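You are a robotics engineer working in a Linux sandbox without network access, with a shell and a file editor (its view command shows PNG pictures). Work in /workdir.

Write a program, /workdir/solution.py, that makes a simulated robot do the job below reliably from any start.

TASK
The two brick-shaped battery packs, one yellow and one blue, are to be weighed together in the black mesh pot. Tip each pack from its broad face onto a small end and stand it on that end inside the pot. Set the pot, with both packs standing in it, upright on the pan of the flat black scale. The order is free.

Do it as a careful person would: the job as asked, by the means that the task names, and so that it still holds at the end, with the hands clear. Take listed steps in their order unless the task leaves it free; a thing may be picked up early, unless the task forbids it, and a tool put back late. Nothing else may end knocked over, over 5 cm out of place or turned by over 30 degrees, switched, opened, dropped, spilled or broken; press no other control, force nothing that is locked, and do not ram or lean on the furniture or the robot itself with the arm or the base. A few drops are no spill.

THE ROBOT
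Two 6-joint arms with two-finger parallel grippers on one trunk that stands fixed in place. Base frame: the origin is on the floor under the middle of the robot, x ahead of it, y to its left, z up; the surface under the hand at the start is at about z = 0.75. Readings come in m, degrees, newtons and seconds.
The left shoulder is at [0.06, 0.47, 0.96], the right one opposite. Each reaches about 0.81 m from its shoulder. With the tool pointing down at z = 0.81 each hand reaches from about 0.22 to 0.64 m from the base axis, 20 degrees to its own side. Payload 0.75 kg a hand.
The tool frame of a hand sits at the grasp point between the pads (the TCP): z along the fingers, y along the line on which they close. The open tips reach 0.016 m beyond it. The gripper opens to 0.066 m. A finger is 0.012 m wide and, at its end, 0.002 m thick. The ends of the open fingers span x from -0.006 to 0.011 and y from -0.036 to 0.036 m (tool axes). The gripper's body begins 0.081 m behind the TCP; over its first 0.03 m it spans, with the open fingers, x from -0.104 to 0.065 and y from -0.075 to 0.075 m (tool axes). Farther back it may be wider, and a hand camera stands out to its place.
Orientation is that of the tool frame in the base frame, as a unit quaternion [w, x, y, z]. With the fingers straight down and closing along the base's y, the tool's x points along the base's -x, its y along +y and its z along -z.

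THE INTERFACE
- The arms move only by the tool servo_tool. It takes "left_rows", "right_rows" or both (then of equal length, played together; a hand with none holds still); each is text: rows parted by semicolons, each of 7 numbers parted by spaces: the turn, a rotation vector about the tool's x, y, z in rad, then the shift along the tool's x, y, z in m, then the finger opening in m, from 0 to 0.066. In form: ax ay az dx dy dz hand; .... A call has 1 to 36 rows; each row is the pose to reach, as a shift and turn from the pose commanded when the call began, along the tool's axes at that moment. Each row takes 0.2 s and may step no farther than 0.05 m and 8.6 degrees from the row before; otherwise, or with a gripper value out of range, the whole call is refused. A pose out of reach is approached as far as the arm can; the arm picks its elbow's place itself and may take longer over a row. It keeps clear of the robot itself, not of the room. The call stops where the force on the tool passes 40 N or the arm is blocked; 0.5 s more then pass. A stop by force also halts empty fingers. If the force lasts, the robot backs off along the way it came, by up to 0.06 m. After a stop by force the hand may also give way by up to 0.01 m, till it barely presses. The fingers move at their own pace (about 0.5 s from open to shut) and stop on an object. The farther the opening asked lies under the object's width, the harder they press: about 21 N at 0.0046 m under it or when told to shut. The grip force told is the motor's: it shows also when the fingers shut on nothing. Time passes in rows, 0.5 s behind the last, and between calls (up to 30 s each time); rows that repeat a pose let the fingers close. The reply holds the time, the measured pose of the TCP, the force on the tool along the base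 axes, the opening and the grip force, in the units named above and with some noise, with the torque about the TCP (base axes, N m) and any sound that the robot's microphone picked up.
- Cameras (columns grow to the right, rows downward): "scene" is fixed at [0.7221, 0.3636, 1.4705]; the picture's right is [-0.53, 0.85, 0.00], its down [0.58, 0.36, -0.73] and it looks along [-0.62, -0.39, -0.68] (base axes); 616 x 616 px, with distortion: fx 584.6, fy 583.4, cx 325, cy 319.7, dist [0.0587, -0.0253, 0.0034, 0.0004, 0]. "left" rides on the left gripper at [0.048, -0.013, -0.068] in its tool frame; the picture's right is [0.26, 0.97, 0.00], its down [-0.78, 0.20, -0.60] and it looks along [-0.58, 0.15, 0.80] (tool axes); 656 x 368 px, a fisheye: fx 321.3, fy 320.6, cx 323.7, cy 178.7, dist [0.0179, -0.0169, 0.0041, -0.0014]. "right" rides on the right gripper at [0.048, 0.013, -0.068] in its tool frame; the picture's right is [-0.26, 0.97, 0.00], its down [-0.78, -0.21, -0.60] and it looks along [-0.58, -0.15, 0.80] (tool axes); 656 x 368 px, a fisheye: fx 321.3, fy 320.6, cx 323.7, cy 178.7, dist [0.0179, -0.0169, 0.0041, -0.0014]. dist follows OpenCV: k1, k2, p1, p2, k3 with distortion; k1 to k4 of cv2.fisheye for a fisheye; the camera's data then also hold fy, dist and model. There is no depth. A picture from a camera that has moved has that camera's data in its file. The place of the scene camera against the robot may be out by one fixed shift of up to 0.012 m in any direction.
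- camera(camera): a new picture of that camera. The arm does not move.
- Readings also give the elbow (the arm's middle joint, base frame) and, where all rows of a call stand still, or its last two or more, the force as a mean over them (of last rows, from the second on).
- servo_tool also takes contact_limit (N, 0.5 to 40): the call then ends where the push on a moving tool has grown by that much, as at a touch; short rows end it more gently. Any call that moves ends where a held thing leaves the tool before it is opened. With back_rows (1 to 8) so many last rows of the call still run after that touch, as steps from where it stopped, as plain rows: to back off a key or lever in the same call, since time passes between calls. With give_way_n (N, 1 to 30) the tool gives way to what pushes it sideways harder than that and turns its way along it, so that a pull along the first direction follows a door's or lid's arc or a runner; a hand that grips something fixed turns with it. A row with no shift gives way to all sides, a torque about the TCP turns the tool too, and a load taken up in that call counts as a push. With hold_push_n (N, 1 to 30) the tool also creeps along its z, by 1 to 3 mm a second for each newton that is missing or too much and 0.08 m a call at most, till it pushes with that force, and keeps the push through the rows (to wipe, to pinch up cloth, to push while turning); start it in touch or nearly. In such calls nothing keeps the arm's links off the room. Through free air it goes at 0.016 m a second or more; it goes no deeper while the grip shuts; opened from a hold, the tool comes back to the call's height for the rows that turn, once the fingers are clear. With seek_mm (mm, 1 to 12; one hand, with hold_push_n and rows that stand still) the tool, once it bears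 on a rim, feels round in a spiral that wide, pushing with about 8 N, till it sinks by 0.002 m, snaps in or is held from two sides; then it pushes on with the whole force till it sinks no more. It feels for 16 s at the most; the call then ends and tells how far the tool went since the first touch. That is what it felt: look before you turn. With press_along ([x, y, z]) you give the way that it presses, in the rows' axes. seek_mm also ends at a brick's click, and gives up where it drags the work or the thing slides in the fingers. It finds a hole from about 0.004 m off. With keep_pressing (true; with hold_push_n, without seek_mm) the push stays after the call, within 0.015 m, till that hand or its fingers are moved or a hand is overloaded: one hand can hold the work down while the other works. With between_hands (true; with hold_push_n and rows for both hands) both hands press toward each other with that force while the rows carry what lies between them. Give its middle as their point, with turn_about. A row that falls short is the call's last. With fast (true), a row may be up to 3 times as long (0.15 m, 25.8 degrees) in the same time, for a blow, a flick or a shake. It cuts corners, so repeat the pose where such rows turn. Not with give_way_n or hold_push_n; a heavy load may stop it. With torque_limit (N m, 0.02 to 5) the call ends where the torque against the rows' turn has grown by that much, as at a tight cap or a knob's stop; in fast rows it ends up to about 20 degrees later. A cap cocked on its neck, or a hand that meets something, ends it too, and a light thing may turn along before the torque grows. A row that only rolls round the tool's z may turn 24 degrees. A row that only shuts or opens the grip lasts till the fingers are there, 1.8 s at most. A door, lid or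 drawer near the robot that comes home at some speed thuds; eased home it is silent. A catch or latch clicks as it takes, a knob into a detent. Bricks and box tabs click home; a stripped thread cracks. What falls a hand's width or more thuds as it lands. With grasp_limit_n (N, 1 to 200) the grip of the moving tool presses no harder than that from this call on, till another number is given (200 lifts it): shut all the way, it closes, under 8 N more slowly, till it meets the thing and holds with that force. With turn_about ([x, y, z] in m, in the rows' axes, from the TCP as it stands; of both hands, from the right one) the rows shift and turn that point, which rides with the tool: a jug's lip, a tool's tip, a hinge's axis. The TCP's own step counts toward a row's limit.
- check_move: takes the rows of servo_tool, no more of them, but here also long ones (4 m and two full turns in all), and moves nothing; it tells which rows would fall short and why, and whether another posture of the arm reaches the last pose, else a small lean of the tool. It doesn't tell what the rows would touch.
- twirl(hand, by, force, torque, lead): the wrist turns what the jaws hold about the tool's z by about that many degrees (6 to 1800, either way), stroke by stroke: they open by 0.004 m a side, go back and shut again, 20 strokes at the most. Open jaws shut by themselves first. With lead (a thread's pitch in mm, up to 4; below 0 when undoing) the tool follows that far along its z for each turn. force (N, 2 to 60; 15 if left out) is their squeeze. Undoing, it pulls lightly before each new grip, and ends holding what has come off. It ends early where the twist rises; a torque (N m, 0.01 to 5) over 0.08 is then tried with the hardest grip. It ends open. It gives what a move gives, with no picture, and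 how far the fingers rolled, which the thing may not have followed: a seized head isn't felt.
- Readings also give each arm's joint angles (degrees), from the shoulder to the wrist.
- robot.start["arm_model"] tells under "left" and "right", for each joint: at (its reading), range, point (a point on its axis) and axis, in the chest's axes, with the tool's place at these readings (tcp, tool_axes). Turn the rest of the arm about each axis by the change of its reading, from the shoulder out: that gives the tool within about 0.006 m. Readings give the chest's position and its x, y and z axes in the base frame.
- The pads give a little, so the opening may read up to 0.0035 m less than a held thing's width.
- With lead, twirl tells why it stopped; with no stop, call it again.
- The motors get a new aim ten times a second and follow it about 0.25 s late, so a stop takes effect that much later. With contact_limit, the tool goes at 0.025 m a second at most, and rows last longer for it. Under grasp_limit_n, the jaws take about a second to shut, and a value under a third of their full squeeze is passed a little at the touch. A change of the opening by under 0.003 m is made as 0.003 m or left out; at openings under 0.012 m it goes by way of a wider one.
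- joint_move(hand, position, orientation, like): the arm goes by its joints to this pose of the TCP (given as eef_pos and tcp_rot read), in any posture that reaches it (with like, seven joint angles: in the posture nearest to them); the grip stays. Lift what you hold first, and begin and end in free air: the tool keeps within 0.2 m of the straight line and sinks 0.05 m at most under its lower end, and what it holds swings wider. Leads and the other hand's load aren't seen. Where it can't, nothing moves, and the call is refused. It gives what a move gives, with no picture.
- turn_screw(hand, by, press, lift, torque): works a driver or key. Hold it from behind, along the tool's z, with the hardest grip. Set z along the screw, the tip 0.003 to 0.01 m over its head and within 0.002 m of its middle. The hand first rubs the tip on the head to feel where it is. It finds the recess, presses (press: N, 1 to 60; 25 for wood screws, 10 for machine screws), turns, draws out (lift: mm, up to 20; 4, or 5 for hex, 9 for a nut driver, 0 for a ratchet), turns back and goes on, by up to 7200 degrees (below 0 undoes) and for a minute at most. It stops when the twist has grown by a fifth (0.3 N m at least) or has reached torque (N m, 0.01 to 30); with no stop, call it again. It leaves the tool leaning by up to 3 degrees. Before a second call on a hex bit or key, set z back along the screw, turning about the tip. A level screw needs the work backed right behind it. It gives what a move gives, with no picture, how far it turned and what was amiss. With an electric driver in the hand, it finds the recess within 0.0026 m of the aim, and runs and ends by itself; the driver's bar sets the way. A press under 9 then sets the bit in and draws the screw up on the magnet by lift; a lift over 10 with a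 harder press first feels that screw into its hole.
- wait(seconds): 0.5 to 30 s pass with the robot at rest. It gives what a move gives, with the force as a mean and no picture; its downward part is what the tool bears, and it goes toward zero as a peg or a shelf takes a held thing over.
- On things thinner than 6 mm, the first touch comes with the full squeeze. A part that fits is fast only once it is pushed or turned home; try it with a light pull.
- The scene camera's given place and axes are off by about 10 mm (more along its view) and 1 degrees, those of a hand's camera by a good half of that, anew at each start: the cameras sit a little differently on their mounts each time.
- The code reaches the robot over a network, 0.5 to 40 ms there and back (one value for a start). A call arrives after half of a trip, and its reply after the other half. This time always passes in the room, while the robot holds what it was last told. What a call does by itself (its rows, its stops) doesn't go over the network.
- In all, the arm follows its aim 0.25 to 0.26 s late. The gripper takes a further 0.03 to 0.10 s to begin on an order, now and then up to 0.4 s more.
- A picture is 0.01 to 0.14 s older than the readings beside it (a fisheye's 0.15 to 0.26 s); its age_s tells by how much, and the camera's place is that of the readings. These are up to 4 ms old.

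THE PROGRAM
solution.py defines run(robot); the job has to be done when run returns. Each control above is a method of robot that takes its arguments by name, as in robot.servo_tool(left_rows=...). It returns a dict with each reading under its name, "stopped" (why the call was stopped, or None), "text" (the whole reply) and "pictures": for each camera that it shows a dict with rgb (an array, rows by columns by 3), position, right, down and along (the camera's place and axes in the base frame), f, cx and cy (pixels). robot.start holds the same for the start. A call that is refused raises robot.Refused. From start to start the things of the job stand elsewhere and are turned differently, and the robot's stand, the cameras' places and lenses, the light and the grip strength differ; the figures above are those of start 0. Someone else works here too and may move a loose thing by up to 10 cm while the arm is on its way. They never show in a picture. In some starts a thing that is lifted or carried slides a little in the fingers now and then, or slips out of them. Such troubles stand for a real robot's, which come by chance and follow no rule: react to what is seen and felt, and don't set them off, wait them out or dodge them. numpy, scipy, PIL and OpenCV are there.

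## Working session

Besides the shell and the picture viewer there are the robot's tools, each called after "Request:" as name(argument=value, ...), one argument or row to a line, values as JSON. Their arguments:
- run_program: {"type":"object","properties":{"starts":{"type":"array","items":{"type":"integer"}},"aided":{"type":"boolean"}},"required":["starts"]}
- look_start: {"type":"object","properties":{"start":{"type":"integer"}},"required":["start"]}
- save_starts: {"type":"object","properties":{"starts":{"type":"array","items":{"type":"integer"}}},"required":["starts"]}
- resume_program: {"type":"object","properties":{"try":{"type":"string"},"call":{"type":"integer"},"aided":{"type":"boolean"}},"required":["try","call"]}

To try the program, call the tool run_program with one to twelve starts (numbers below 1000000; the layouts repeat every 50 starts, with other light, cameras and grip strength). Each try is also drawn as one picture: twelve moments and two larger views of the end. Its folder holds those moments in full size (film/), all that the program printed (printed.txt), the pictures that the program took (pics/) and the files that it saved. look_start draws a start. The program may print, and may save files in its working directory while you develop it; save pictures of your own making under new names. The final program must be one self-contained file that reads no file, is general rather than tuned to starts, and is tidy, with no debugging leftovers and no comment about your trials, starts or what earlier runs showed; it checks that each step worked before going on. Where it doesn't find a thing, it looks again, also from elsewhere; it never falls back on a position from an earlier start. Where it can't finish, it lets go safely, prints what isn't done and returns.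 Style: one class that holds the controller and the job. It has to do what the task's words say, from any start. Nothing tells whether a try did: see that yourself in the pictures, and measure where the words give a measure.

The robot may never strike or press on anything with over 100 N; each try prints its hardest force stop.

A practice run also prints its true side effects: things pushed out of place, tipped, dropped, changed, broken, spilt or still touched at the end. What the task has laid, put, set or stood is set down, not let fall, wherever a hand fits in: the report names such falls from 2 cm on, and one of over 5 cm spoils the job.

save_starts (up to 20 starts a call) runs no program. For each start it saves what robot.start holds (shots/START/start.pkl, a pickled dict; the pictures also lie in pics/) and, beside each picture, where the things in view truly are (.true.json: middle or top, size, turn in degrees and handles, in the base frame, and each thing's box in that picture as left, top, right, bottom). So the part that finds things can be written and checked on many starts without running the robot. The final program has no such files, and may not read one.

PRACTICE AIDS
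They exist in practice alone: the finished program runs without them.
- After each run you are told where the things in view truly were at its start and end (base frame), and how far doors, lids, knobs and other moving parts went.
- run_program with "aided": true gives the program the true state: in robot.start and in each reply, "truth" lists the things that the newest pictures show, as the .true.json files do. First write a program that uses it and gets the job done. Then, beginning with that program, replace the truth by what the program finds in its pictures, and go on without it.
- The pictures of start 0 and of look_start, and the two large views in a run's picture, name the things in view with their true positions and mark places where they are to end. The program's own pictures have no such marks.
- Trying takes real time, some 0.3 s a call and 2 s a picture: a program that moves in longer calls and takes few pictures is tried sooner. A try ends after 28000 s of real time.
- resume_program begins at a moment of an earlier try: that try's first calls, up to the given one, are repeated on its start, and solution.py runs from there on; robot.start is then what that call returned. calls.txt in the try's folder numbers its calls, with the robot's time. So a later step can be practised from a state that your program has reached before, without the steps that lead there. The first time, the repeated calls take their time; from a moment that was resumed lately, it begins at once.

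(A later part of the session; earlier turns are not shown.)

View /workdir/runs/025_start30/film.png

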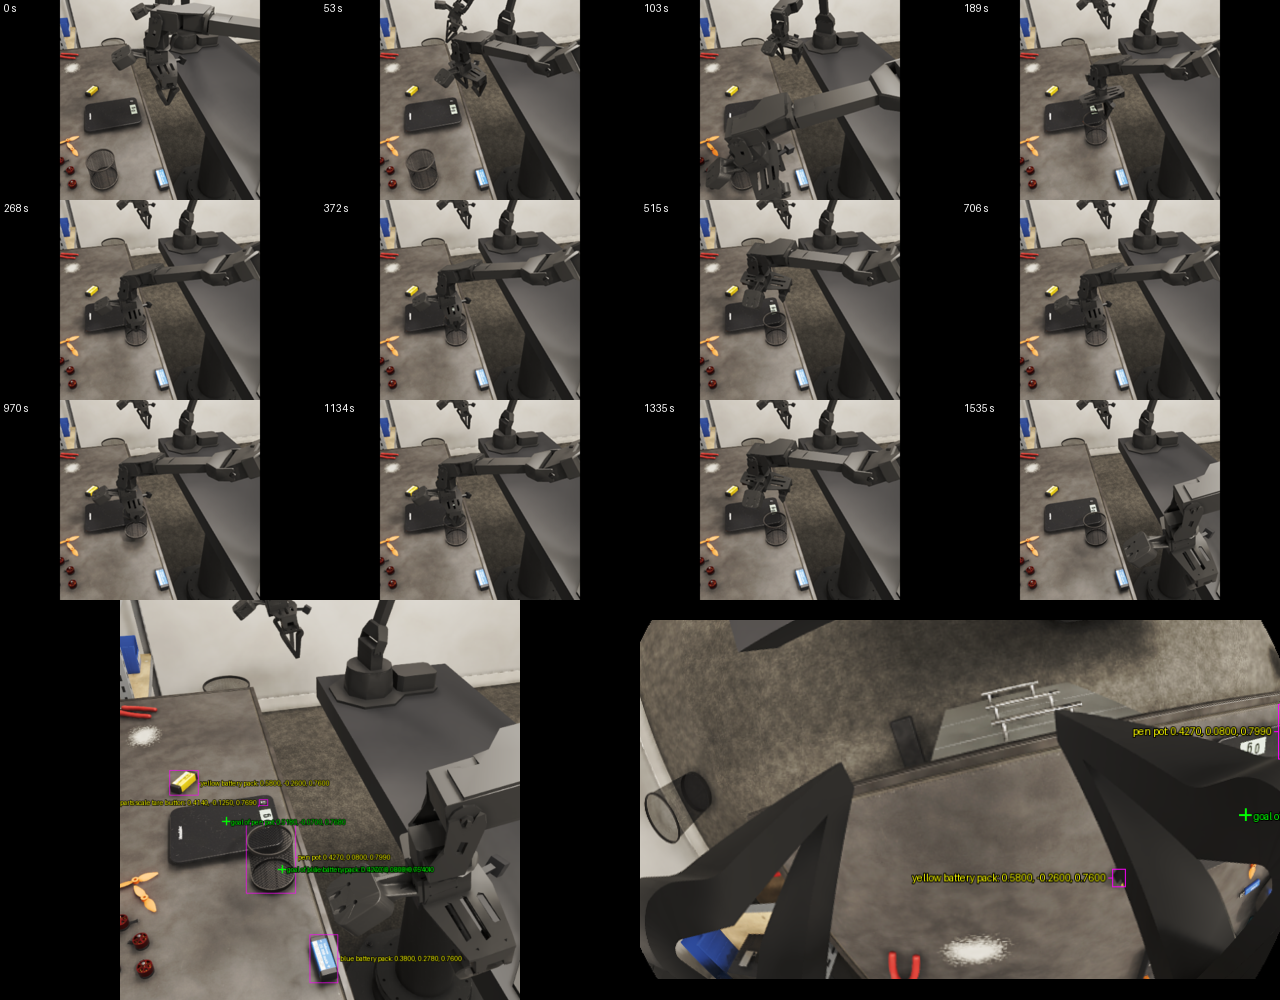

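View /workdir/runs/025_start35/film.png

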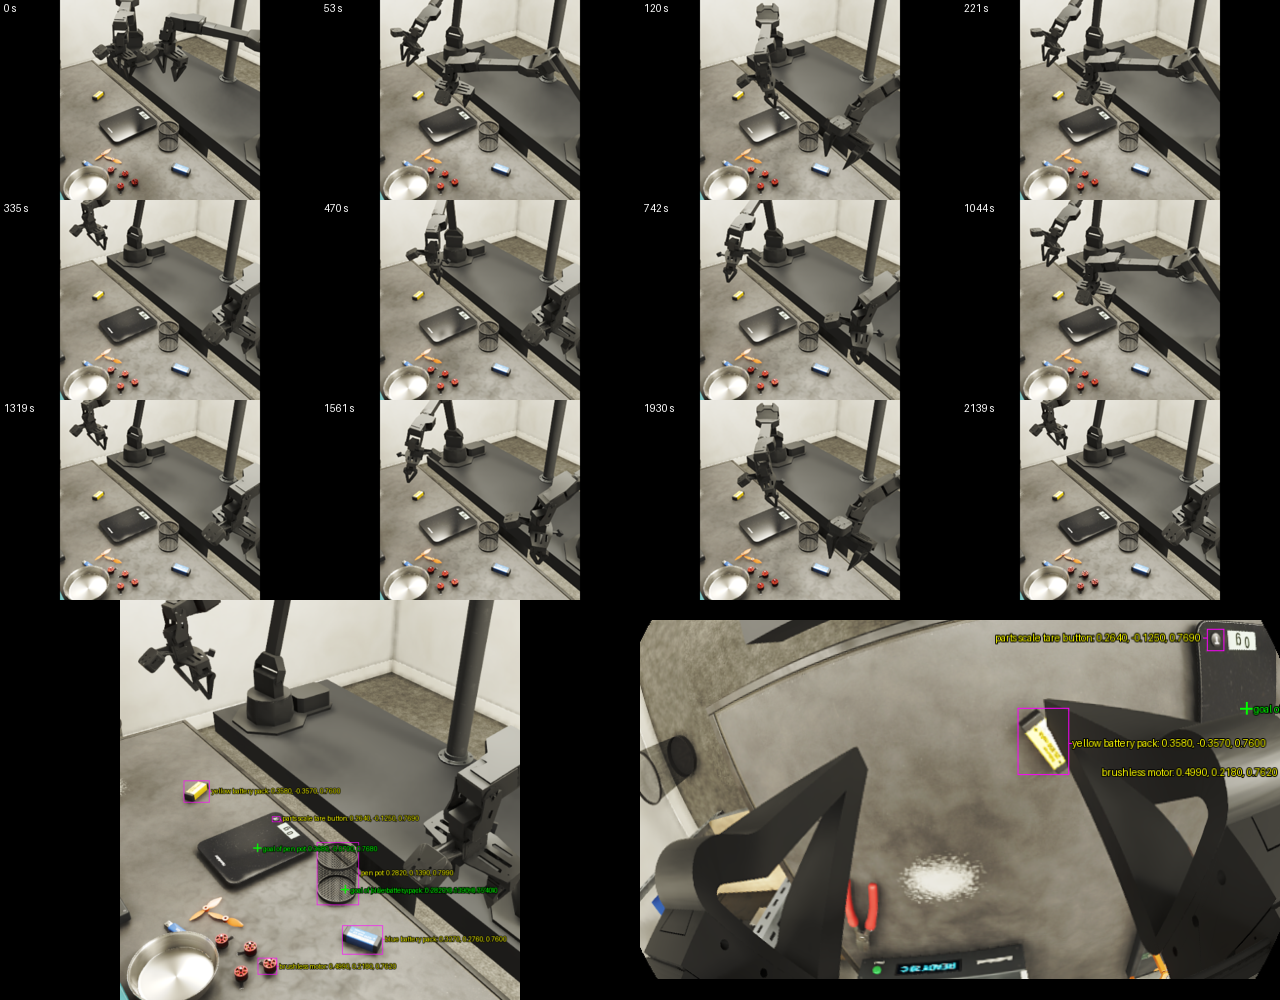

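```bash
cd /workdir && ls && wc -l src/*.py && cat src/job.py | sed -n 1,420p
```

```text
a1.py
a2.py
ba.py
body.py
build.py
c1.py
c2.py
c3.py
c4.py
c5.py
c6.py
c7.py
camlib.py
d1.py
d2.py
d3.py
d4.py
d5.py
devlib.py
e1.py
e10.py
e11.py
e12.py
e13.py
e14.pkl
e14.py
e15.py
e16.py
e17.py
e18.py
e19.py
e2.py
e20.pkl
e20.py
e3.py
e4.py
e5.py
e6.py
e7.py
e8.py
e9.py
ed.py
final_v1.py
fing.py
fing2.py
fit1.py
g1.py
kin.py
lib.py
m.png
m0.png
m1.png
m_blue.png
m_yellow.png
mont.py
o1.txt
o2.txt
p1.py
p2.py
p3.py
p30.py
p31.py
p32.py
p33.py
p34.py
p4.py
pics
runs
shots
sim.py
sim2.py
solution.py
src
src_bak_ctx3
src_v1
start0
stops.py
summ.py
t1.py
tbase.py
  138 src/cal.py
   97 src/cam.py
   42 src/dev.py
   42 src/dev0.py
  232 src/find.py
  242 src/geo.py
  738 src/job.py
 1531 total


# ---------------------------------------------------------------- grasps and room

def grip_pose(point, heading, pitch):
    """The tool pose that has the middle of the fingertips at a point."""
    return tool_pose(point, heading, pitch) @ frame(-PADS)


def sighting_pose(spot, distance, heading, pitch, slant):
    """The tool pose that has a spot at that distance from the camera, slanting that far from the fingers' line."""
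    sight = np.array([-np.sin(slant), 0, np.cos(slant)]) * distance + CAMERA
    return tool_pose(spot, heading, pitch) @ frame(-sight)


def survey_pose(hand, x, y, z, heading, pitch):
    side = 1 if hand == "left" else -1
    return tool_pose((x, side * y, z), side * heading * DEG, pitch * DEG)


def grasps(name, pose, tipping):
    """Ways to hold a thing: the pot by its rim, a standing pack by its top, a lying one across its length."""
    middle, axis = pose[:3, 3], upright_axis(pose)
    if name == "pot":
        spot, distance, slant, opening, width = middle + UP * POT_HEIGHT, 0.16, 22, 0.03, 0.004
        holds = [(spot + level(heading + side * np.pi / 2) * 0.0388 - UP * 0.022, heading, pitch)
                 for heading in np.arange(0, 360, 30) * DEG for side in (-1, 1) for pitch in (0, 10, 20)]
    elif axis == 0:
        spot, distance, slant, opening, width = middle, 0.17, 42, 0.046, PACK[2]
        holds = [(middle + UP * (PACK[0] / 2 - 0.012), heading_of(side * pose[:3, 1]), -15) for side in (-1, 1)]
    else:
        spot, distance, slant, opening, width = middle, 0.145, 28, 0.052, PACK[3 - axis]
        holds = [(middle + side * pose[:3, 0] * 0.006 * tipping + UP * (0.0065 - PACK[axis] / 2),
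                  heading_of(side * pose[:3, 0]), pitch)
                 for side in (-1, 1) for pitch in ((-30, -22) if tipping else (-15, 0, 15))]
    return [SimpleNamespace(pose=grip_pose(point, heading, pitch * DEG), heading=heading, pitch=pitch * DEG,
                            sighting=sighting_pose(spot, distance, heading, pitch * DEG, slant * DEG),
                            opening=opening, width=width, cost=(name == "pot") * (pitch / 20) ** 2)
            for point, heading, pitch in holds]


def setting_pose(name, held, foot, heading, pitch):
    """The tool pose, near that heading and pitch, in which the held thing rests squarely on a spot."""
    pose = tool_pose((0, 0, 0), heading, pitch)
    thing = pose @ held
    axis = upright_axis(thing)
    lean = np.cross(thing[:3, axis] * np.sign(thing[2, axis]), UP)
    pose = frame(rotation=turn(lean / np.sinc(np.arcsin(np.linalg.norm(lean)) / np.pi))) @ pose
    return frame(foot + UP * (PACK[axis] / 2 if name in PACKS else 0) - (pose @ held)[:3, 3]) @ pose


def hiding(view, poses):
    """A picture in which the things with the given poses count as out of sight."""
    view = copy(view)
    mask = np.ones(view.clear.shape, np.uint8)
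    for name, pose in poses.items():
        points = carry(pose, body_points(name))
        if (carry(inverse(view.pose), points)[:, 2] > 0).any():
            cv2.fillConvexPoly(mask, cv2.convexHull(np.int32(project(view, points))), 0)
    view.clear = view.clear * cv2.erode(mask, np.ones((11, 11), np.uint8))
    return view


def grip_depth(name, held):
    """How far the fingers reach over a held thing."""
    points = carry(inverse(held), PADS - np.outer(np.arange(60) * 0.0005, UP))
    inside = points[:, 2] < POT_HEIGHT if name == "pot" else (np.abs(points) < PACK / 2).all(1)
    return inside.sum() * 0.0005


def finger_points(opening):
    return finger_sections(opening)[:, ::3].reshape(-1, 3)


def cells(points):
    """Rows and columns of the room's height map under the points."""
    columns, rows = np.int32((points[..., :2] - [0, -0.8]) / CELL).T
    return rows.clip(0, MAP_SHAPE[0] - 1), columns.clip(0, MAP_SHAPE[1] - 1)


def patch_under(points, margin):
    """The cells of the height map that lie under the points' convex hull, widened by a margin."""
    patch = np.zeros(MAP_SHAPE, np.uint8)
    rows, columns = cells((points[:, None] + ring(margin, 0.0, 4).reshape(-1, 3)).reshape(-1, 3))
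    cv2.fillConvexPoly(patch, cv2.convexHull(np.column_stack([columns, rows])), 1)
    return patch > 0


def clearance(arm, angles, heights, points):
    """By how much the arm, and by how much the given points of the tool frame, stay above the height map."""
    pose, _, places = forward(arm, angles)
    links = np.concatenate([np.linspace(places[4], end, 5) for end in (places[2], carry(pose, (0, 0, -0.14)))])
    body = np.r_[carry(pose, GRIPPER) - UP * 0.01, links - UP * 0.06]
    return [(part[:, 2] - heights[cells(part)]).min() for part in (body, carry(pose, points))]


def arched(arm, path, heights):
    """A path, raised where the hand or its load would come too near the height map; None if that is out of reach."""
    points, room = finger_points(max(arm.opening, arm.width)), (0.005, 0.018)
    if arm.load:
        points, room = np.r_[points, carry(arm.load.held, body_points(arm.load.name))], (0.005, 0.024)
    for _ in range(3):
        lifts = [max(0, *np.subtract(room, clearance(arm, angles, heights, points))) for angles in path]
        lifts = uniform_filter1d(maximum_filter1d(np.float64(lifts), 5), 3)
        path = [moved_to(arm, angles, forward(arm, angles)[0][:3, 3] + UP * lift) for angles, lift in zip(path, lifts)]
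    return None if any(reach(arm, forward(arm, angles)[0]) is None for angles in path[2:-2]) else path


class Setback(Exception):
    """A step didn't go as planned, so the robot has to look again and plan anew."""


class Job:
    """Sets the pot on the scale's pan and stands both battery packs in it."""

    def __init__(self, robot):
        self.robot = robot
        self.arms = {hand: read_arm(robot.start, hand) for hand in HANDS}
        self.things = {}  # what is known of the scale, the pot and the packs, by name
        self.unsure = set()  # the things that have to be looked at again
        self.failed = []  # the poses of grasps that led nowhere
        self.clutter = np.zeros(MAP_SHAPE, np.float32)
        self.front = None  # x of the work top's front edge
        self.hand = None  # the hand that has the middle of the work top

    # ------------------------------------------------------------ moving

    def read(self, reply):
        """Take over the joint readings, sharpened by the finer reading of the TCP."""
        for hand, arm in self.arms.items():
            angles = np.radians(reply[hand + "_joint angles"])[JOINTS]
            pose, jacobian, _ = forward(arm, angles)
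            miss, jacobian = reply[hand + "_eef_pos"] + arm.shift - pose[:3, 3], jacobian[:3]
            arm.angles = angles + jacobian.T @ np.linalg.solve(jacobian @ jacobian.T + 0.03 * np.eye(3), miss)
            arm.width = reply[hand + "_gripper_width"]

    def posture(self, hand):
        """The true joint angles, by the calibration."""
        return self.arms[hand].angles + self.arms[hand].offsets

    def where(self, hand):
        return forward(self.arms[hand], self.posture(hand))[0]

    def command(self, aims):
        """Play rows of joint aims, given for one hand or both."""
        for first in range(0, max(map(len, aims.values())), 36):
            rows = {}
            for hand, path in aims.items():
                arm = self.arms[hand]
                origin = inverse(forward(arm, arm.aim)[0])
                moves = [origin @ forward(arm, angles)[0] for angles in path[first:first + 36]]
                rows[hand + "_rows"] = ";".join(
                    " ".join(f"{value:.6f}" for value in (*turn_vector(move[:3, :3]), *move[:3, 3], arm.opening))
                    for move in moves)
            try:
                reply = self.robot.servo_tool(**rows)
            except self.robot.Refused as refusal:
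                raise Setback(refusal)
            self.read(reply)
            cut = reply["stopped"] or ("the arm fell short" if "short by" in reply["text"] else None)
            for hand, path in aims.items():
                self.arms[hand].aim = self.arms[hand].angles.copy() if cut else path[first:first + 36][-1]
            if cut:
                print('   text', reply["text"][-200:].replace(chr(10), ' '))  # dev
                raise Setback(cut)

    def follow(self, paths, rest=False):
        """Follow rows of true joint angles; each joint is led by about as much as its friction holds it back."""
        aims = {}
        for hand, path in paths.items():
            arm = self.arms[hand]
            path = np.asarray(path) - arm.offsets
            lead = known = arm.aim - arm.angles
            aims[hand] = []
            for angles, step in zip(path, np.diff(path, axis=0, prepend=[arm.angles])):
                low, high = friction(angles)
                known = known * np.exp(-np.abs(angles - arm.angles).max())
                lead = np.clip(lead + 8 * step, np.minimum(known, low), np.maximum(known, high))
                aims[hand].append(angles + lead)
            aims[hand] += aims[hand][-1:] + [path[-1] + friction(path[-1]).mean(0)] * (5 if rest else 0)
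        self.command(aims)

    def line(self, hand, pose, step=0.012, rest=False):
        """Go straight to a pose."""
        arm = self.arms[hand]
        path = straight(arm, self.posture(hand), pose)
        if path is None:
            raise Setback("a pose is out of reach")
        self.follow({hand: paced(arm, path, step)}, rest)

    def home_in(self, hand, pose, tolerance):
        """Go straight to a pose and trim away what is left over, without the shoulder, which sticks the most."""
        self.line(hand, pose, 0.007)
        weights = np.array([1, 1, 0.6, 0.03, 0.03, 0.03])
        errors = []  # dev
        for _ in range(4):
            here, jacobian, _ = forward(self.arms[hand], self.posture(hand))
            error = pose_error(pose, here) * weights
            errors.append(pose_error(pose, here)[:3] * 1000)  # dev
            if np.linalg.norm(error[:3]) < tolerance:
                break
            step = np.linalg.lstsq(jacobian * weights[:, None] * [1, 0, 1, 1, 1, 1], error, rcond=None)[0]
            self.follow({hand: [self.posture(hand) + step]})
        print('   home', *np.round(errors, 1), np.round(pose_error(pose, self.where(hand))[3:] / DEG, 1))  # dev

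    def grip(self, hand, opening):
        """Set the fingers' opening while the arm holds still."""
        arm = self.arms[hand]
        arm.opening = opening
        self.command({hand: [arm.angles + friction(arm.angles).mean(0)] * 4})

    def heights(self, without=None, margin=0.016, leeway=0.0):
        """A map of how high the room reaches, widened by a margin, and by a further leeway round loose things."""
        heights = TABLE + 0.03 * self.clutter
        for name, thing in self.things.items():
            if name != without and not (without == "pot" and self.is_in_pot(name)):
                points = carry(thing.pose, body_points(name))
                patch = patch_under(points, leeway * (name != "scale"))
                heights[patch] = np.maximum(heights[patch], points[:, 2].max())
        # Keep well above the robot's own stand, and above whatever lies beyond the surveyed ground.
        heights[:, :int(0.175 / CELL)] = np.maximum(heights[:, :int(0.175 / CELL)], TABLE + 0.09)
        heights[:, int(0.69 / CELL):] = TABLE + 0.25
        return cv2.dilate(heights, cv2.getStructuringElement(cv2.MORPH_ELLIPSE, (2 * round(margin / CELL) + 1,) * 2))

    def travel(self, hand, pose, rest=False):
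        """Go to a pose, if possible high enough to clear the loose things even where they no longer are as seen."""
        arm, end = self.arms[hand], reach(self.arms[hand], pose)
        if end is None:
            raise Setback("a pose is out of reach")
        for leeway in (0.1, 0.05, 0.0) if apart(pose, self.where(hand)) > 0.05 else (0.0,):
            heights = self.heights(arm.load and arm.load.name, leeway=leeway)
            path = arched(arm, sweep(arm, self.posture(hand), end), heights)
            if path is not None:
                print('   leeway', leeway) if leeway < 0.1 and apart(pose, self.where(hand)) > 0.05 else 0  # dev
                path = np.array([self.posture(hand), *path, end])
                return self.follow({hand: paced(arm, path, 0.02 if arm.load else 0.03)}, rest)
        raise Setback("there is no clear way for the " + hand + " hand")

    def use(self, hand):
        """Hand the middle of the work top over to one arm; the other waits at its own side."""
        if self.hand not in (None, hand):
            self.travel(self.hand, survey_pose(self.hand, *OUTER[-1]), rest=True)
        self.hand = hand

    # ------------------------------------------------------------ seeing

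    def look(self, hand):
        view = make_view(hand, self.arms[hand], self.robot.camera(camera=hand)["pictures"][hand])
        LOG.view(view)  # dev
        return view

    def tour(self):
        """Pictures of the whole work top, taken with both hands, which take turns in the middle."""
        self.use(None)
        views = []
        for stops in zip(INNER + OUTER, OUTER + INNER):
            paths = {hand: sweep(arm, self.posture(hand), reach(arm, survey_pose(hand, *stop)))
                     for (hand, arm), stop in zip(self.arms.items(), stops)}
            rows = max(len(paced(self.arms[hand], path, 0.03)) for hand, path in paths.items())
            self.hand = HANDS[stops[1] in INNER]
            self.follow({hand: paced(self.arms[hand], path, 0.03, rows) for hand, path in paths.items()}, rest=True)
            views += [self.look(hand) for hand in HANDS]
        return views

    def survey(self):
        """Look over the work top, calibrate the arms by those pictures and find the things."""
        views = self.tour()
        fingertips = {hand: find_fingertips([view for view in views if view.hand == hand]) for hand in HANDS}
        pairs = match_views(views)
        calibrate(self.arms, views, pairs, fingertips, [], (20, 8, 3, 1.5, 1))
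        for view in views:
            view.clear = clear_mask(view)
        self.things = {}
        for name in THINGS:
            self.find(name, views)
        landmarks = [landmark(name, thing.pose, views) for name, thing in self.things.items()]
        calibrate(self.arms, views, pairs, fingertips, landmarks, (1, 0.7))
        for name, thing in self.things.items():
            self.things[name] = refit(name, thing.views, self.seated(name), [0.006, 0.006, 0.004, 0.05])
            LOG.thing(name, self.things[name])  # dev
        self.map_clutter(views)

    def map_clutter(self, views):
        """Find the work top's front edge, and mark where something other than the things of the job lies on it."""
        plan = floor_plan(TABLE + 0.005, CELL / 2)
        bare = [hiding(view, {name: thing.pose for name, thing in self.things.items()}) for view in views]
        busy = cv2.GaussianBlur(np.abs(level_edges(bare, plan, 0.4)), (0, 0), 1.5) > 0.2
        depths = plan[0, :, 0]
        self.front = depths[(busy.mean(0) > 0.6) & (depths < 0.4)].max(initial=0.22)
        self.clutter[:] = 1
        self.clutter[cells(plan.reshape(-1, 3))] = 0
        self.clutter[cells(plan[busy & (depths > self.front + 0.008)])] = 1
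        print('front', self.front)  # dev
        for name in self.things.keys() - {"scale"}:
            self.clutter[patch_under(carry(self.things[name].pose, body_points(name)), 0.024)] = 0

    def floors(self, spot):
        """The heights that a thing over a spot may rest at: the work top's, the scale's or, near its edge, both."""
        if "scale" not in self.things:
            return [TABLE]
        outside = (np.abs(carry(inverse(self.things["scale"].pose), spot)) - SCALE / 2)[:2].max()
        return [TABLE] * int(outside > -0.03) + [TABLE + SCALE[2]] * int(outside < 0.03)

    def seated(self, name):
        """A thing's pose, at the height at which it rests on the work top, the scale or the pot's floor."""
        pose = self.things[name].pose
        foot = carry(pose, body_points(name))[:, 2].min() - POT_FLOOR * self.is_in_pot(name)
        return raised(pose, min(TABLE - foot, TABLE + SCALE[2] - foot, key=abs))

    def note(self, name, thing):
        """Take over a thing's new pose; what stands in the pot goes with it, and is in doubt if that was far."""
        for pack in filter(self.is_in_pot, PACKS if name == "pot" else ()):
            self.things[pack].pose = thing.pose @ inverse(self.things[name].pose) @ self.things[pack].pose
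            if apart(thing.pose, self.things[name].pose) > 0.015:
                self.unsure.add(pack)
        self.things[name] = thing

    def accept(self, name, thing, least):
        """Take over what was seen of a thing if it fits the pictures well enough."""
        if thing.fit < least:
            return False
        self.note(name, thing)
        self.unsure.discard(name)
        return True

    def find(self, name, views, rival=0.0):
        """Seek a thing anywhere in the pictures; far from where it last was, or on another face, it must fit better."""
        if name == "scale":
            found = find_scale(views)
        elif name == "pot":
            found = find_pot(views, self.floors)
        else:
            found = find_pack(views, name, self.floors)
        for thing in found:
            last = self.things.get(name, thing).pose
            thing.fit -= 0.1 * (apart(thing.pose, last) > 0.2)
            thing.merit = thing.fit - 0.08 * (upright_axis(thing.pose) != upright_axis(last))
            if name == "pot":
                thing.pose[:3, :3] = last[:3, :3]
        best = max(found, key=lambda thing: thing.merit, default=None)
        best and LOG.thing(name, best, 'find %s' % np.sort([thing.fit for thing in found])[::-1][:3])  # dev
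        return best is not None and best.merit > rival + 0.03 and self.accept(name, best, GOOD_FIT)

    def fit_in_place(self, name, view):
        """How a picture shows a thing near the pose that it last had."""
        spread = [0.01, 0.01, 0.003] if name == "pot" else [0.008, 0.008, 0.004, 0.4]
        if name == "scale":
            view, spread = hiding(view, {"pot": self.things["pot"].pose}), [0.008, 0.008, 0.003, 0.05]
        seen = refit(name, [view], self.seated(name), spread)
        LOG.thing(name, seen, 'confirm')  # dev
        return seen

    def locate(self, name, views):
        """Sharpen a thing's pose by the last picture or, failing a sure fit there, seek it in all of them."""
        seen = self.fit_in_place(name, views[-1])
        doubtful = seen.fit < (FAIR_FIT if self.is_in_pot(name) else SURE_FIT)
        if doubtful and self.find(name, views, seen.fit):
            return True
        return self.accept(name, seen, FAIR_FIT)

    def check_pot(self, view):
        """Notice if a picture shows the pot's place without the pot."""
        if self.fit_in_place("pot", view).fit < FAIR_FIT:
            self.unsure.add("pot")

    def viewpoint(self, hands, spot, distance, slant, taken=()):
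        """A hand and an easy pose from which it sees a spot at that slant, from another side than those taken."""
        heights, options = self.heights(), []
        for hand, heading, more in itertools.product(hands, np.arange(0, 360, 20) * DEG, (0, 12, 24)):
            pose = sighting_pose(spot, distance, heading, (slant + more - 26) * DEG, 26 * DEG)
            angles = reach(self.arms[hand], pose)
            if angles is not None and min(clearance(self.arms[hand], angles, heights, finger_points(OPEN))) > 0.015:
                alike = sum(max(view.tool[:2, 0] @ pose[:2, 0], 0) for view in taken)
                effort = 0.3 * np.abs(angles - self.posture(hand)).sum() + 3 * (hand != self.hand)
                options.append((strain(angles) + effort + 3 * alike + more / 10, hand, pose))
        if not options:
            raise Setback("there is no place to look from")
        return min(options, key=lambda option: option[0])[1:]

    def look_from(self, hand, pose):
        """Take a picture from a pose, and keep an eye on the pot by the way."""
        self.use(hand)
        self.travel(hand, pose, rest=True)
        view, outline = self.look(hand), carry(self.things["pot"].pose, pot_outline())
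        if "pot" not in self.unsure and sample(view.clear, project(view, outline)).mean() > 0.6:
            self.check_pot(view)
        return view

    def inspect(self, name):
        """Look at a thing from near by; if it isn't where it was, seek it from other sides and then everywhere."""
        views, steep = [], name == "pot" or self.is_in_pot(name)
        for distance, slant in ((0.2, 8 if steep else 30), (0.28, 20), (0.28, 35), (0.3, 10)):
            views.append(self.look_from(*self.viewpoint(HANDS, self.middle(name), distance, slant, views)))
            if self.locate(name, views):
                break
        else:
            if not self.find(name, self.tour()):
                raise Setback("the " + name + " is not to be seen")
        for other in sorted(self.unsure, key=THINGS.index):
            self.accept(other, self.fit_in_place(other, views[-1]), FAIR_FIT if self.is_in_pot(other) else GOOD_FIT)

    # ------------------------------------------------------------ planning

    def pan(self):
        """The middle of the scale's pan, which lies behind its display."""
        return self.things["scale"].pose @ frame((0.018, 0, 0))

    def middle(self, name):
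        return self.things[name].pose[:3, 3] + UP * (0.07 if name == "pot" else 0)

    def is_in_pot(self, name):
        known = name in PACKS and name in self.things and "pot" in self.things
        return known and apart(self.things[name].pose, self.things["pot"].pose) < POT_RADIUS

    def nearest_hand(self, pose):
        return min(HANDS, key=lambda hand: np.linalg.norm(pose[:2, 3] - self.arms[hand].points[0, :2]))

    def cost(self, hand, pose, heights, opening, rise):
        """How awkward it is to come down to a pose from that far above it."""
        arm = self.arms[hand]
```

```bash
cd /workdir && cat src/job.py | sed -n 420,900p
```

```text
        arm = self.arms[hand]
        low, high = reach(arm, pose), reach(arm, raised(pose, rise))
        if low is None or high is None or np.abs(low - high).max() > 50 * DEG:
            return np.inf
        body, fingers = clearance(arm, low, heights, finger_points(opening))
        if body < 0 or np.linalg.norm(carry(pose, GRIPPER)[:, :2] - arm.points[0, :2], axis=1).min() < 0.14:
            return np.inf
        return strain(low) + strain(high) + 6 * (fingers < 0) + max(0.03 - body, 0) * 30

    def grasp_cost(self, hand, grasp, heights):
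        """How awkward a grasp is; more so if it has failed before or comes near a pack that stands in the pot."""
        cost = grasp.cost + self.cost(hand, grasp.pose, heights, grasp.opening, 0.05)
        if np.isfinite(cost):
            cost += 0.3 * min(strain(reach(self.arms[hand], grasp.sighting)), 4)
            cost += 2 * sum(mismatch(grasp.pose, pose) < 0.1 for pose in self.failed)
            gaps = [apart(grasp.pose, self.things[pack].pose) for pack in filter(self.is_in_pot, PACKS)]
            cost += 3 * (min(gaps, default=1) < 0.036)
        return cost

    def free_spots(self, name, hands, room):
        """Free places on the work top, handy for those hands and not far from the thing, with their costs."""
        heights = self.heights(name, 0)
        heights[:, :int(self.front / CELL)] = np.inf
        spots = floor_plan(TABLE, 0.01).reshape(-1, 3).astype(float)
        space = (cv2.distanceTransform(np.uint8(heights < TABLE + 0.005), cv2.DIST_L2, 5) * CELL)[cells(spots)]
        costs = np.where(space > room, (np.maximum(room + 0.025 - space, 0) / 0.02) ** 2, np.inf)
        costs += 3 * np.linalg.norm(spots[:, :2] - self.things[name].pose[:2, 3], axis=1)
        ranks = costs.copy()
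        for hand in hands:
            span = np.linalg.norm(spots[:, :2] - self.arms[hand].points[0, :2], axis=1)
            ranks += (np.maximum(span - 0.48, 0) / 0.07) ** 2 + (np.maximum(0.34 - span, 0) / 0.04) ** 2
        chosen = []
        while len(chosen) < 10 and ranks.min() < 20:
            chosen.append((spots[ranks.argmin()], costs[ranks.argmin()]))
            ranks[np.linalg.norm(spots - chosen[-1][0], axis=1) < 0.028] = np.inf
        return chosen

    def plan(self, name, goals_for, tipping=False):
        """The hand, grasp and goal that take a thing on with the least awkwardness; None if there are none."""
        pose, heights, best = self.things[name].pose, self.heights(name), None
        for hand in HANDS:
            options = sorted(((self.grasp_cost(hand, grasp, heights), grasp) for grasp in grasps(name, pose, tipping)),
                             key=lambda option: option[0])[:30]
            goals = goals_for(name, hand, tipping) if np.isfinite(options[0][0]) else []
            for (first, grasp), goal in itertools.product(options, goals):
                bound = np.inf if best is None else best.cost
                if first + goal.cost >= bound:
                    continue
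                held, pitch = inverse(grasp.pose) @ pose, grasp.pitch + tipping * np.pi / 2
                end = setting_pose(name, held, goal.foot, goal.heading, pitch)
                cost = first + goal.cost + self.cost(hand, end, goal.heights, grasp.opening, goal.rise)
                if cost < bound:
                    cost += 0.15 * np.abs(reach(self.arms[hand], end) - reach(self.arms[hand], grasp.pose)).sum()
                if cost < bound:
                    cost += goal.sequel(end @ held)
                if cost < bound:
                    best = SimpleNamespace(cost=cost, grasp_cost=first, name=name, hand=hand, grasp=grasp, goal=goal,
                                           held=held, pitch=pitch, tipping=tipping)
        print('   plan', name, best and (best.hand, round(float(best.cost), 2), best.goal.foot, round(best.goal.heading / DEG), round(best.pitch / DEG)))  # dev
        return best

    def goals_on_table(self, name, hand, tipping):
        """Free places to set a thing down at, rated by how well it can be taken on from there."""
        heights = self.heights(name)
        lying = name in PACKS and not tipping and upright_axis(self.things[name].pose) != 0
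        taker = hand if lying else self.nearest_hand(self.pan())

        def sequel(pose):
            if name == "pot":
                return (np.linalg.norm(pose[:2, 3] - self.arms[taker].points[0, :2]) / 0.55) ** 8
            return min(self.grasp_cost(taker, grasp, heights) for grasp in grasps(name, pose, lying))

        return [SimpleNamespace(foot=spot, heading=heading, cost=cost, rise=0.05, heights=heights, sequel=sequel,
                                in_pot=False)
                for spot, cost in self.free_spots(name, {hand, taker}, 0.055 if lying or name == "pot" else 0.035)
                for heading in np.arange(0, 360, 20 if name in PACKS else 40) * DEG]

    def goals_on_pan(self, *_):
        """The pan's middle, with the hand coming from any side."""
        heights = self.heights("pot")
        return [SimpleNamespace(foot=self.pan()[:3, 3], heading=heading, cost=0, rise=0.04, heights=heights,
                                sequel=lambda pose: 0, in_pot=False) for heading in np.arange(0, 360, 20) * DEG]

    def goals_in_pot(self, name, *_):
        """Places beside the pot's middle, opposite the other pack if that is in, with the fingers leaning inward."""
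        pot, heights = self.things["pot"].pose, self.heights("pot")
        others = [self.things[other].pose for other in PACKS if other != name and self.is_in_pot(other)]
        outward = heading_of(pot[:3, 3] - self.arms[self.nearest_hand(pot)].points[0])
        headings = [heading_of(other[:3, 3] - pot[:3, 3]) for other in others] or outward + np.radians([-90, 90])
        return [SimpleNamespace(foot=pot[:3, 3] - level(heading) * 0.0175 + UP * POT_FLOOR, heading=heading, cost=0,
                                rise=0.112, heights=np.minimum(heights, pot[2, 3]), sequel=lambda pose: 0, in_pot=True)
                for heading in headings]

    def left_to_do(self):
        """The things that aren't where they are to end."""
        if len(self.things) < len(THINGS):
            return ["pot", *PACKS]
        return (["pot"] * int(apart(self.things["pot"].pose, self.pan()) > 0.025)
                + [name for name in PACKS if not self.is_in_pot(name) or upright_axis(self.things[name].pose) != 0])

    def next_plan(self):
        """Take the next thing straight on where that is easy, else to a place from which it will be."""
        name = self.left_to_do()[0]
        in_the_way = [pack for pack in PACKS
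                      if not self.is_in_pot(pack) and apart(self.things[pack].pose, self.pan()) < 0.09]
        if name == "pot" and in_the_way:
            name, plan = in_the_way[0], None
        elif name == "pot":
            plan = self.plan(name, self.goals_on_pan)
        elif upright_axis(self.things[name].pose) == 0:
            plan = self.plan(name, self.goals_in_pot)
        else:
            plan = self.plan(name, self.goals_on_table, tipping=True)
        effort = np.inf if plan is None else plan.grasp_cost if plan.tipping else plan.cost
        if effort > 4:
            shift = self.plan(name, self.goals_on_table)
            if shift is not None and shift.cost + 3 < effort:
                plan = shift
        if plan is None:
            raise Setback("there is no way to take the " + name + " on")
        return plan

    # ------------------------------------------------------------ handling

    def sight(self, plan, pose):
        """Look at the thing from a pose near the planned grasp, and fit the grasp to where it is."""
        name = plan.name
        self.unsure.add(name)
        self.locate(name, [self.look_from(plan.hand, pose)])
        if self.unsure:
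            raise Setback("the " + min(self.unsure) + " isn't where it was")
        options = grasps(name, self.things[name].pose, plan.tipping)
        grasp = min(options, key=lambda grasp: mismatch(grasp.pose, plan.grasp.pose))
        if mismatch(grasp.pose, plan.grasp.pose) > 0.4:
            raise Setback("the " + name + " has been moved")
        return grasp

    def pick(self, plan):
        """Look at the thing from near by and again from just over the grasp, take it, lift it and check the grip."""
        name, hand, arm = plan.name, plan.hand, self.arms[plan.hand]
        sighting = plan.grasp.sighting
        if strain(reach(arm, sighting)) > 4:
            sighting = self.viewpoint([hand], self.middle(name), 0.18, 30)[1]
        self.failed.append(plan.grasp.pose)
        grasp = self.sight(plan, sighting)
        arm.opening = grasp.opening
        grasp = self.sight(plan, raised(grasp.pose, 0.04))
        pose = self.things[name].pose
        self.unsure.add(name)
        self.failed[-1] = grasp.pose
        self.home_in(hand, grasp.pose, 0.0015)
        self.grip(hand, 0.0)
        print('   gripped', arm.width)  # dev
        plan.grasp, plan.origin, plan.held = grasp, pose, inverse(self.where(hand)) @ pose
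        if name in PACKS:
            plan.held[1, 3] = 0.0
        arm.load = plan
        if not self.holds(hand):
            raise Setback("the fingers missed the " + name)
        self.line(hand, raised(grasp.pose, 0.04), rest=True)
        self.check_grip(plan, grip_depth(name, plan.held) / 2)

    def holds(self, hand):
        """Whether the fingers stand as far apart as what they should hold is wide."""
        arm = self.arms[hand]
        return arm.load is not None and arm.width > 0.001 and abs(arm.width - arm.load.grasp.width) < 0.0045

    def check_grip(self, plan, depth):
        """Take a picture of how the held thing lies in the fingers, which have to reach that deep over it."""
        name, hand = plan.name, plan.hand
        if not self.holds(hand):
            raise Setback("the " + name + " slipped")
        view = self.look(hand)
        LOG.held(name, view, plan.held)  # dev
        held, fit = refit_held(name, view, plan.held)
        LOG.thing(name, SimpleNamespace(pose=view.tool @ held, fit=fit, views=[view]), 'held')  # dev
        print('   depth', grip_depth(name, held))  # dev
        if fit > FAIR_FIT:
            plan.held = held
        if grip_depth(name, plan.held) < depth or (name in PACKS and fit <= FAIR_FIT):
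            raise Setback("the " + name + " hangs badly in the fingers")
        return view

    def beside_pot(self, plan, pose):
        """A pose near the one over the pot, from which the camera sees the pot past the held pack and the fingers."""
        arm, above = self.arms[plan.hand], frame(level(plan.goal.heading) * 0.02) @ raised(pose, plan.goal.rise)
        options = [(above @ frame((0, shift * np.sign(arm.seat[1, 3]), 0)), cost)
                   for shift, cost in ((0.075, 0), (0.05, 2), (-0.085, 3))]
        return min(options, key=lambda option: strain(reach(arm, option[0])) + option[1])[0]

    def put(self, plan):
        """Carry the held thing over its goal, see how it hangs in the fingers and set it down."""
        name, hand, goal = plan.name, plan.hand, plan.goal
        pose = setting_pose(name, plan.held, goal.foot, goal.heading, plan.pitch)
        self.travel(hand, self.beside_pot(plan, pose) if goal.in_pot else raised(pose, 0.024), rest=True)
        view = self.check_grip(plan, 0.005 if goal.in_pot else 0.0)
        if goal.in_pot:
            self.set_down(hand, self.lower_into_pot(plan, view), in_pot=True)
        else:
            self.set_down(hand, setting_pose(name, plan.held, goal.foot, goal.heading, plan.pitch))

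    def lower_into_pot(self, plan, view):
        """Aim anew by a picture of the pot, look again from over its rim, and bring the held pack part way down."""
        name, hand = plan.name, plan.hand
        before = self.things["pot"].pose
        self.unsure.add("pot")
        seen = self.locate("pot", [hiding(view, {name: view.tool @ plan.held})])
        if not seen or apart(self.things["pot"].pose, before) > 0.015:
            raise Setback("the pot isn't where it was")
        goal = min(self.goals_in_pot(name), key=lambda other: abs(wrap(other.heading - plan.goal.heading)))
        pose = setting_pose(name, plan.held, goal.foot, goal.heading, plan.pitch)
        self.travel(hand, raised(pose, goal.rise))
        self.home_in(hand, raised(pose, 0.102), 0.0015)
        view = self.look(hand)
        LOG.held(name, view, plan.held); LOG.views[-1].over = 1  # dev
        self.check_pot(hiding(view, {name: view.tool @ plan.held}))
        if "pot" in self.unsure:
            raise Setback("the pot isn't where it was")
        self.unsure |= {"pot", *filter(self.is_in_pot, PACKS)}
        for height in (0.076, 0.045):
            self.home_in(hand, raised(pose, height), 0.0015)
        return pose

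    def set_down(self, hand, pose, in_pot=False):
        """Lower the held thing till it bears the hand up, let go of it and draw the fingers back."""
        arm, plan = self.arms[hand], self.arms[hand].load
        self.home_in(hand, raised(pose, 0.008), 0.002)
        for depth in (0.002, 0.005, 0.008):
            self.line(hand, raised(pose, -depth), 0.003)
            print('   set', depth, pose_error(pose, self.where(hand))[:3] * 1000, arm.width)  # dev
            if self.where(hand)[2, 3] > pose[2, 3] - depth + 0.0025:
                break
        if not self.holds(hand):
            raise Setback("the " + plan.name + " slipped")
        self.note(plan.name, SimpleNamespace(pose=pose @ plan.held))
        arm.load = None
        self.grip(hand, plan.grasp.width + 0.006 if in_pot else plan.grasp.opening)
        self.withdraw(hand)

    def withdraw(self, hand):
        """Draw the fingers back along themselves as far as the arm allows, and open them only when they are clear."""
        for distance in (0.015, 0.045):
            pose = self.where(hand) @ frame((0, 0, -distance))
            if straight(self.arms[hand], self.posture(hand), pose) is not None:
                self.line(hand, pose, 0.008)
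        self.arms[hand].opening = OPEN

    def recover(self):
        """After a setback: put back what is still held, or free the fingers."""
        hand = self.hand
        if hand is None:
            return
        arm = self.arms[hand]
        if self.holds(hand):
            plan = arm.load
            was, now = (carry(pose, body_points(plan.name))[:, 2].min()
                        for pose in (plan.origin, plan.grasp.pose @ plan.held))
            pose = raised(plan.grasp.pose, was - now)
            self.travel(hand, raised(pose, 0.02))
            plan.held = inverse(pose) @ plan.origin
            self.set_down(hand, pose)
        elif arm.opening < OPEN:
            if arm.load:
                self.things[arm.load.name].pose[:2, 3] = (self.where(hand) @ arm.load.held)[:2, 3]
                arm.load = None
                self.grip(hand, arm.width + 0.006)
            self.withdraw(hand)

    # ------------------------------------------------------------ the job

    def advance(self):
        """Do the next step; tell whether the job is done."""
        if len(self.things) < len(THINGS):
            self.survey()
        for name in THINGS:
            if name not in self.things:
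                raise Setback("the " + name + " is not to be seen")
        while self.unsure:
            self.inspect(min(self.unsure, key=("pot", *PACKS, "scale").index))
        if not self.left_to_do():
            return True
        plan = self.next_plan()
        self.pick(plan)
        self.put(plan)
        self.failed.pop()
        rest = self.left_to_do()
        if not rest or (plan.name == "pot" and "pot" not in rest):
            self.unsure.add("scale")
        return False

    def retire(self):
        """Set down what is still held and draw the hand back to its own side."""
        for _ in range(3):
            try:
                self.recover()
                return self.use(None)
            except Setback as setback:
                print("Setback:", setback)

    def run(self):
        """Work step by step till the job is seen to be done, or till there have been too many setbacks."""
        setbacks, done = 0, False
        for _ in range(40):
            try:
                self.recover()
                done = self.advance()
            except (Setback, ValueError, cv2.error) as setback:
                traceback.print_exc(file=__import__('sys').stdout) if not isinstance(setback, Setback) else 0  # dev
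                setbacks += 1
                print("Setback:", setback)
            if done or setbacks > 12:
                break
        self.retire()
        open_points = ["the " + name + " is not in its place" for name in self.left_to_do()]
        print("Done." if done else "Not done: " + ("; ".join(open_points) or "the result could not be checked") + ".")


def run(robot):
    Job(robot).run()
```

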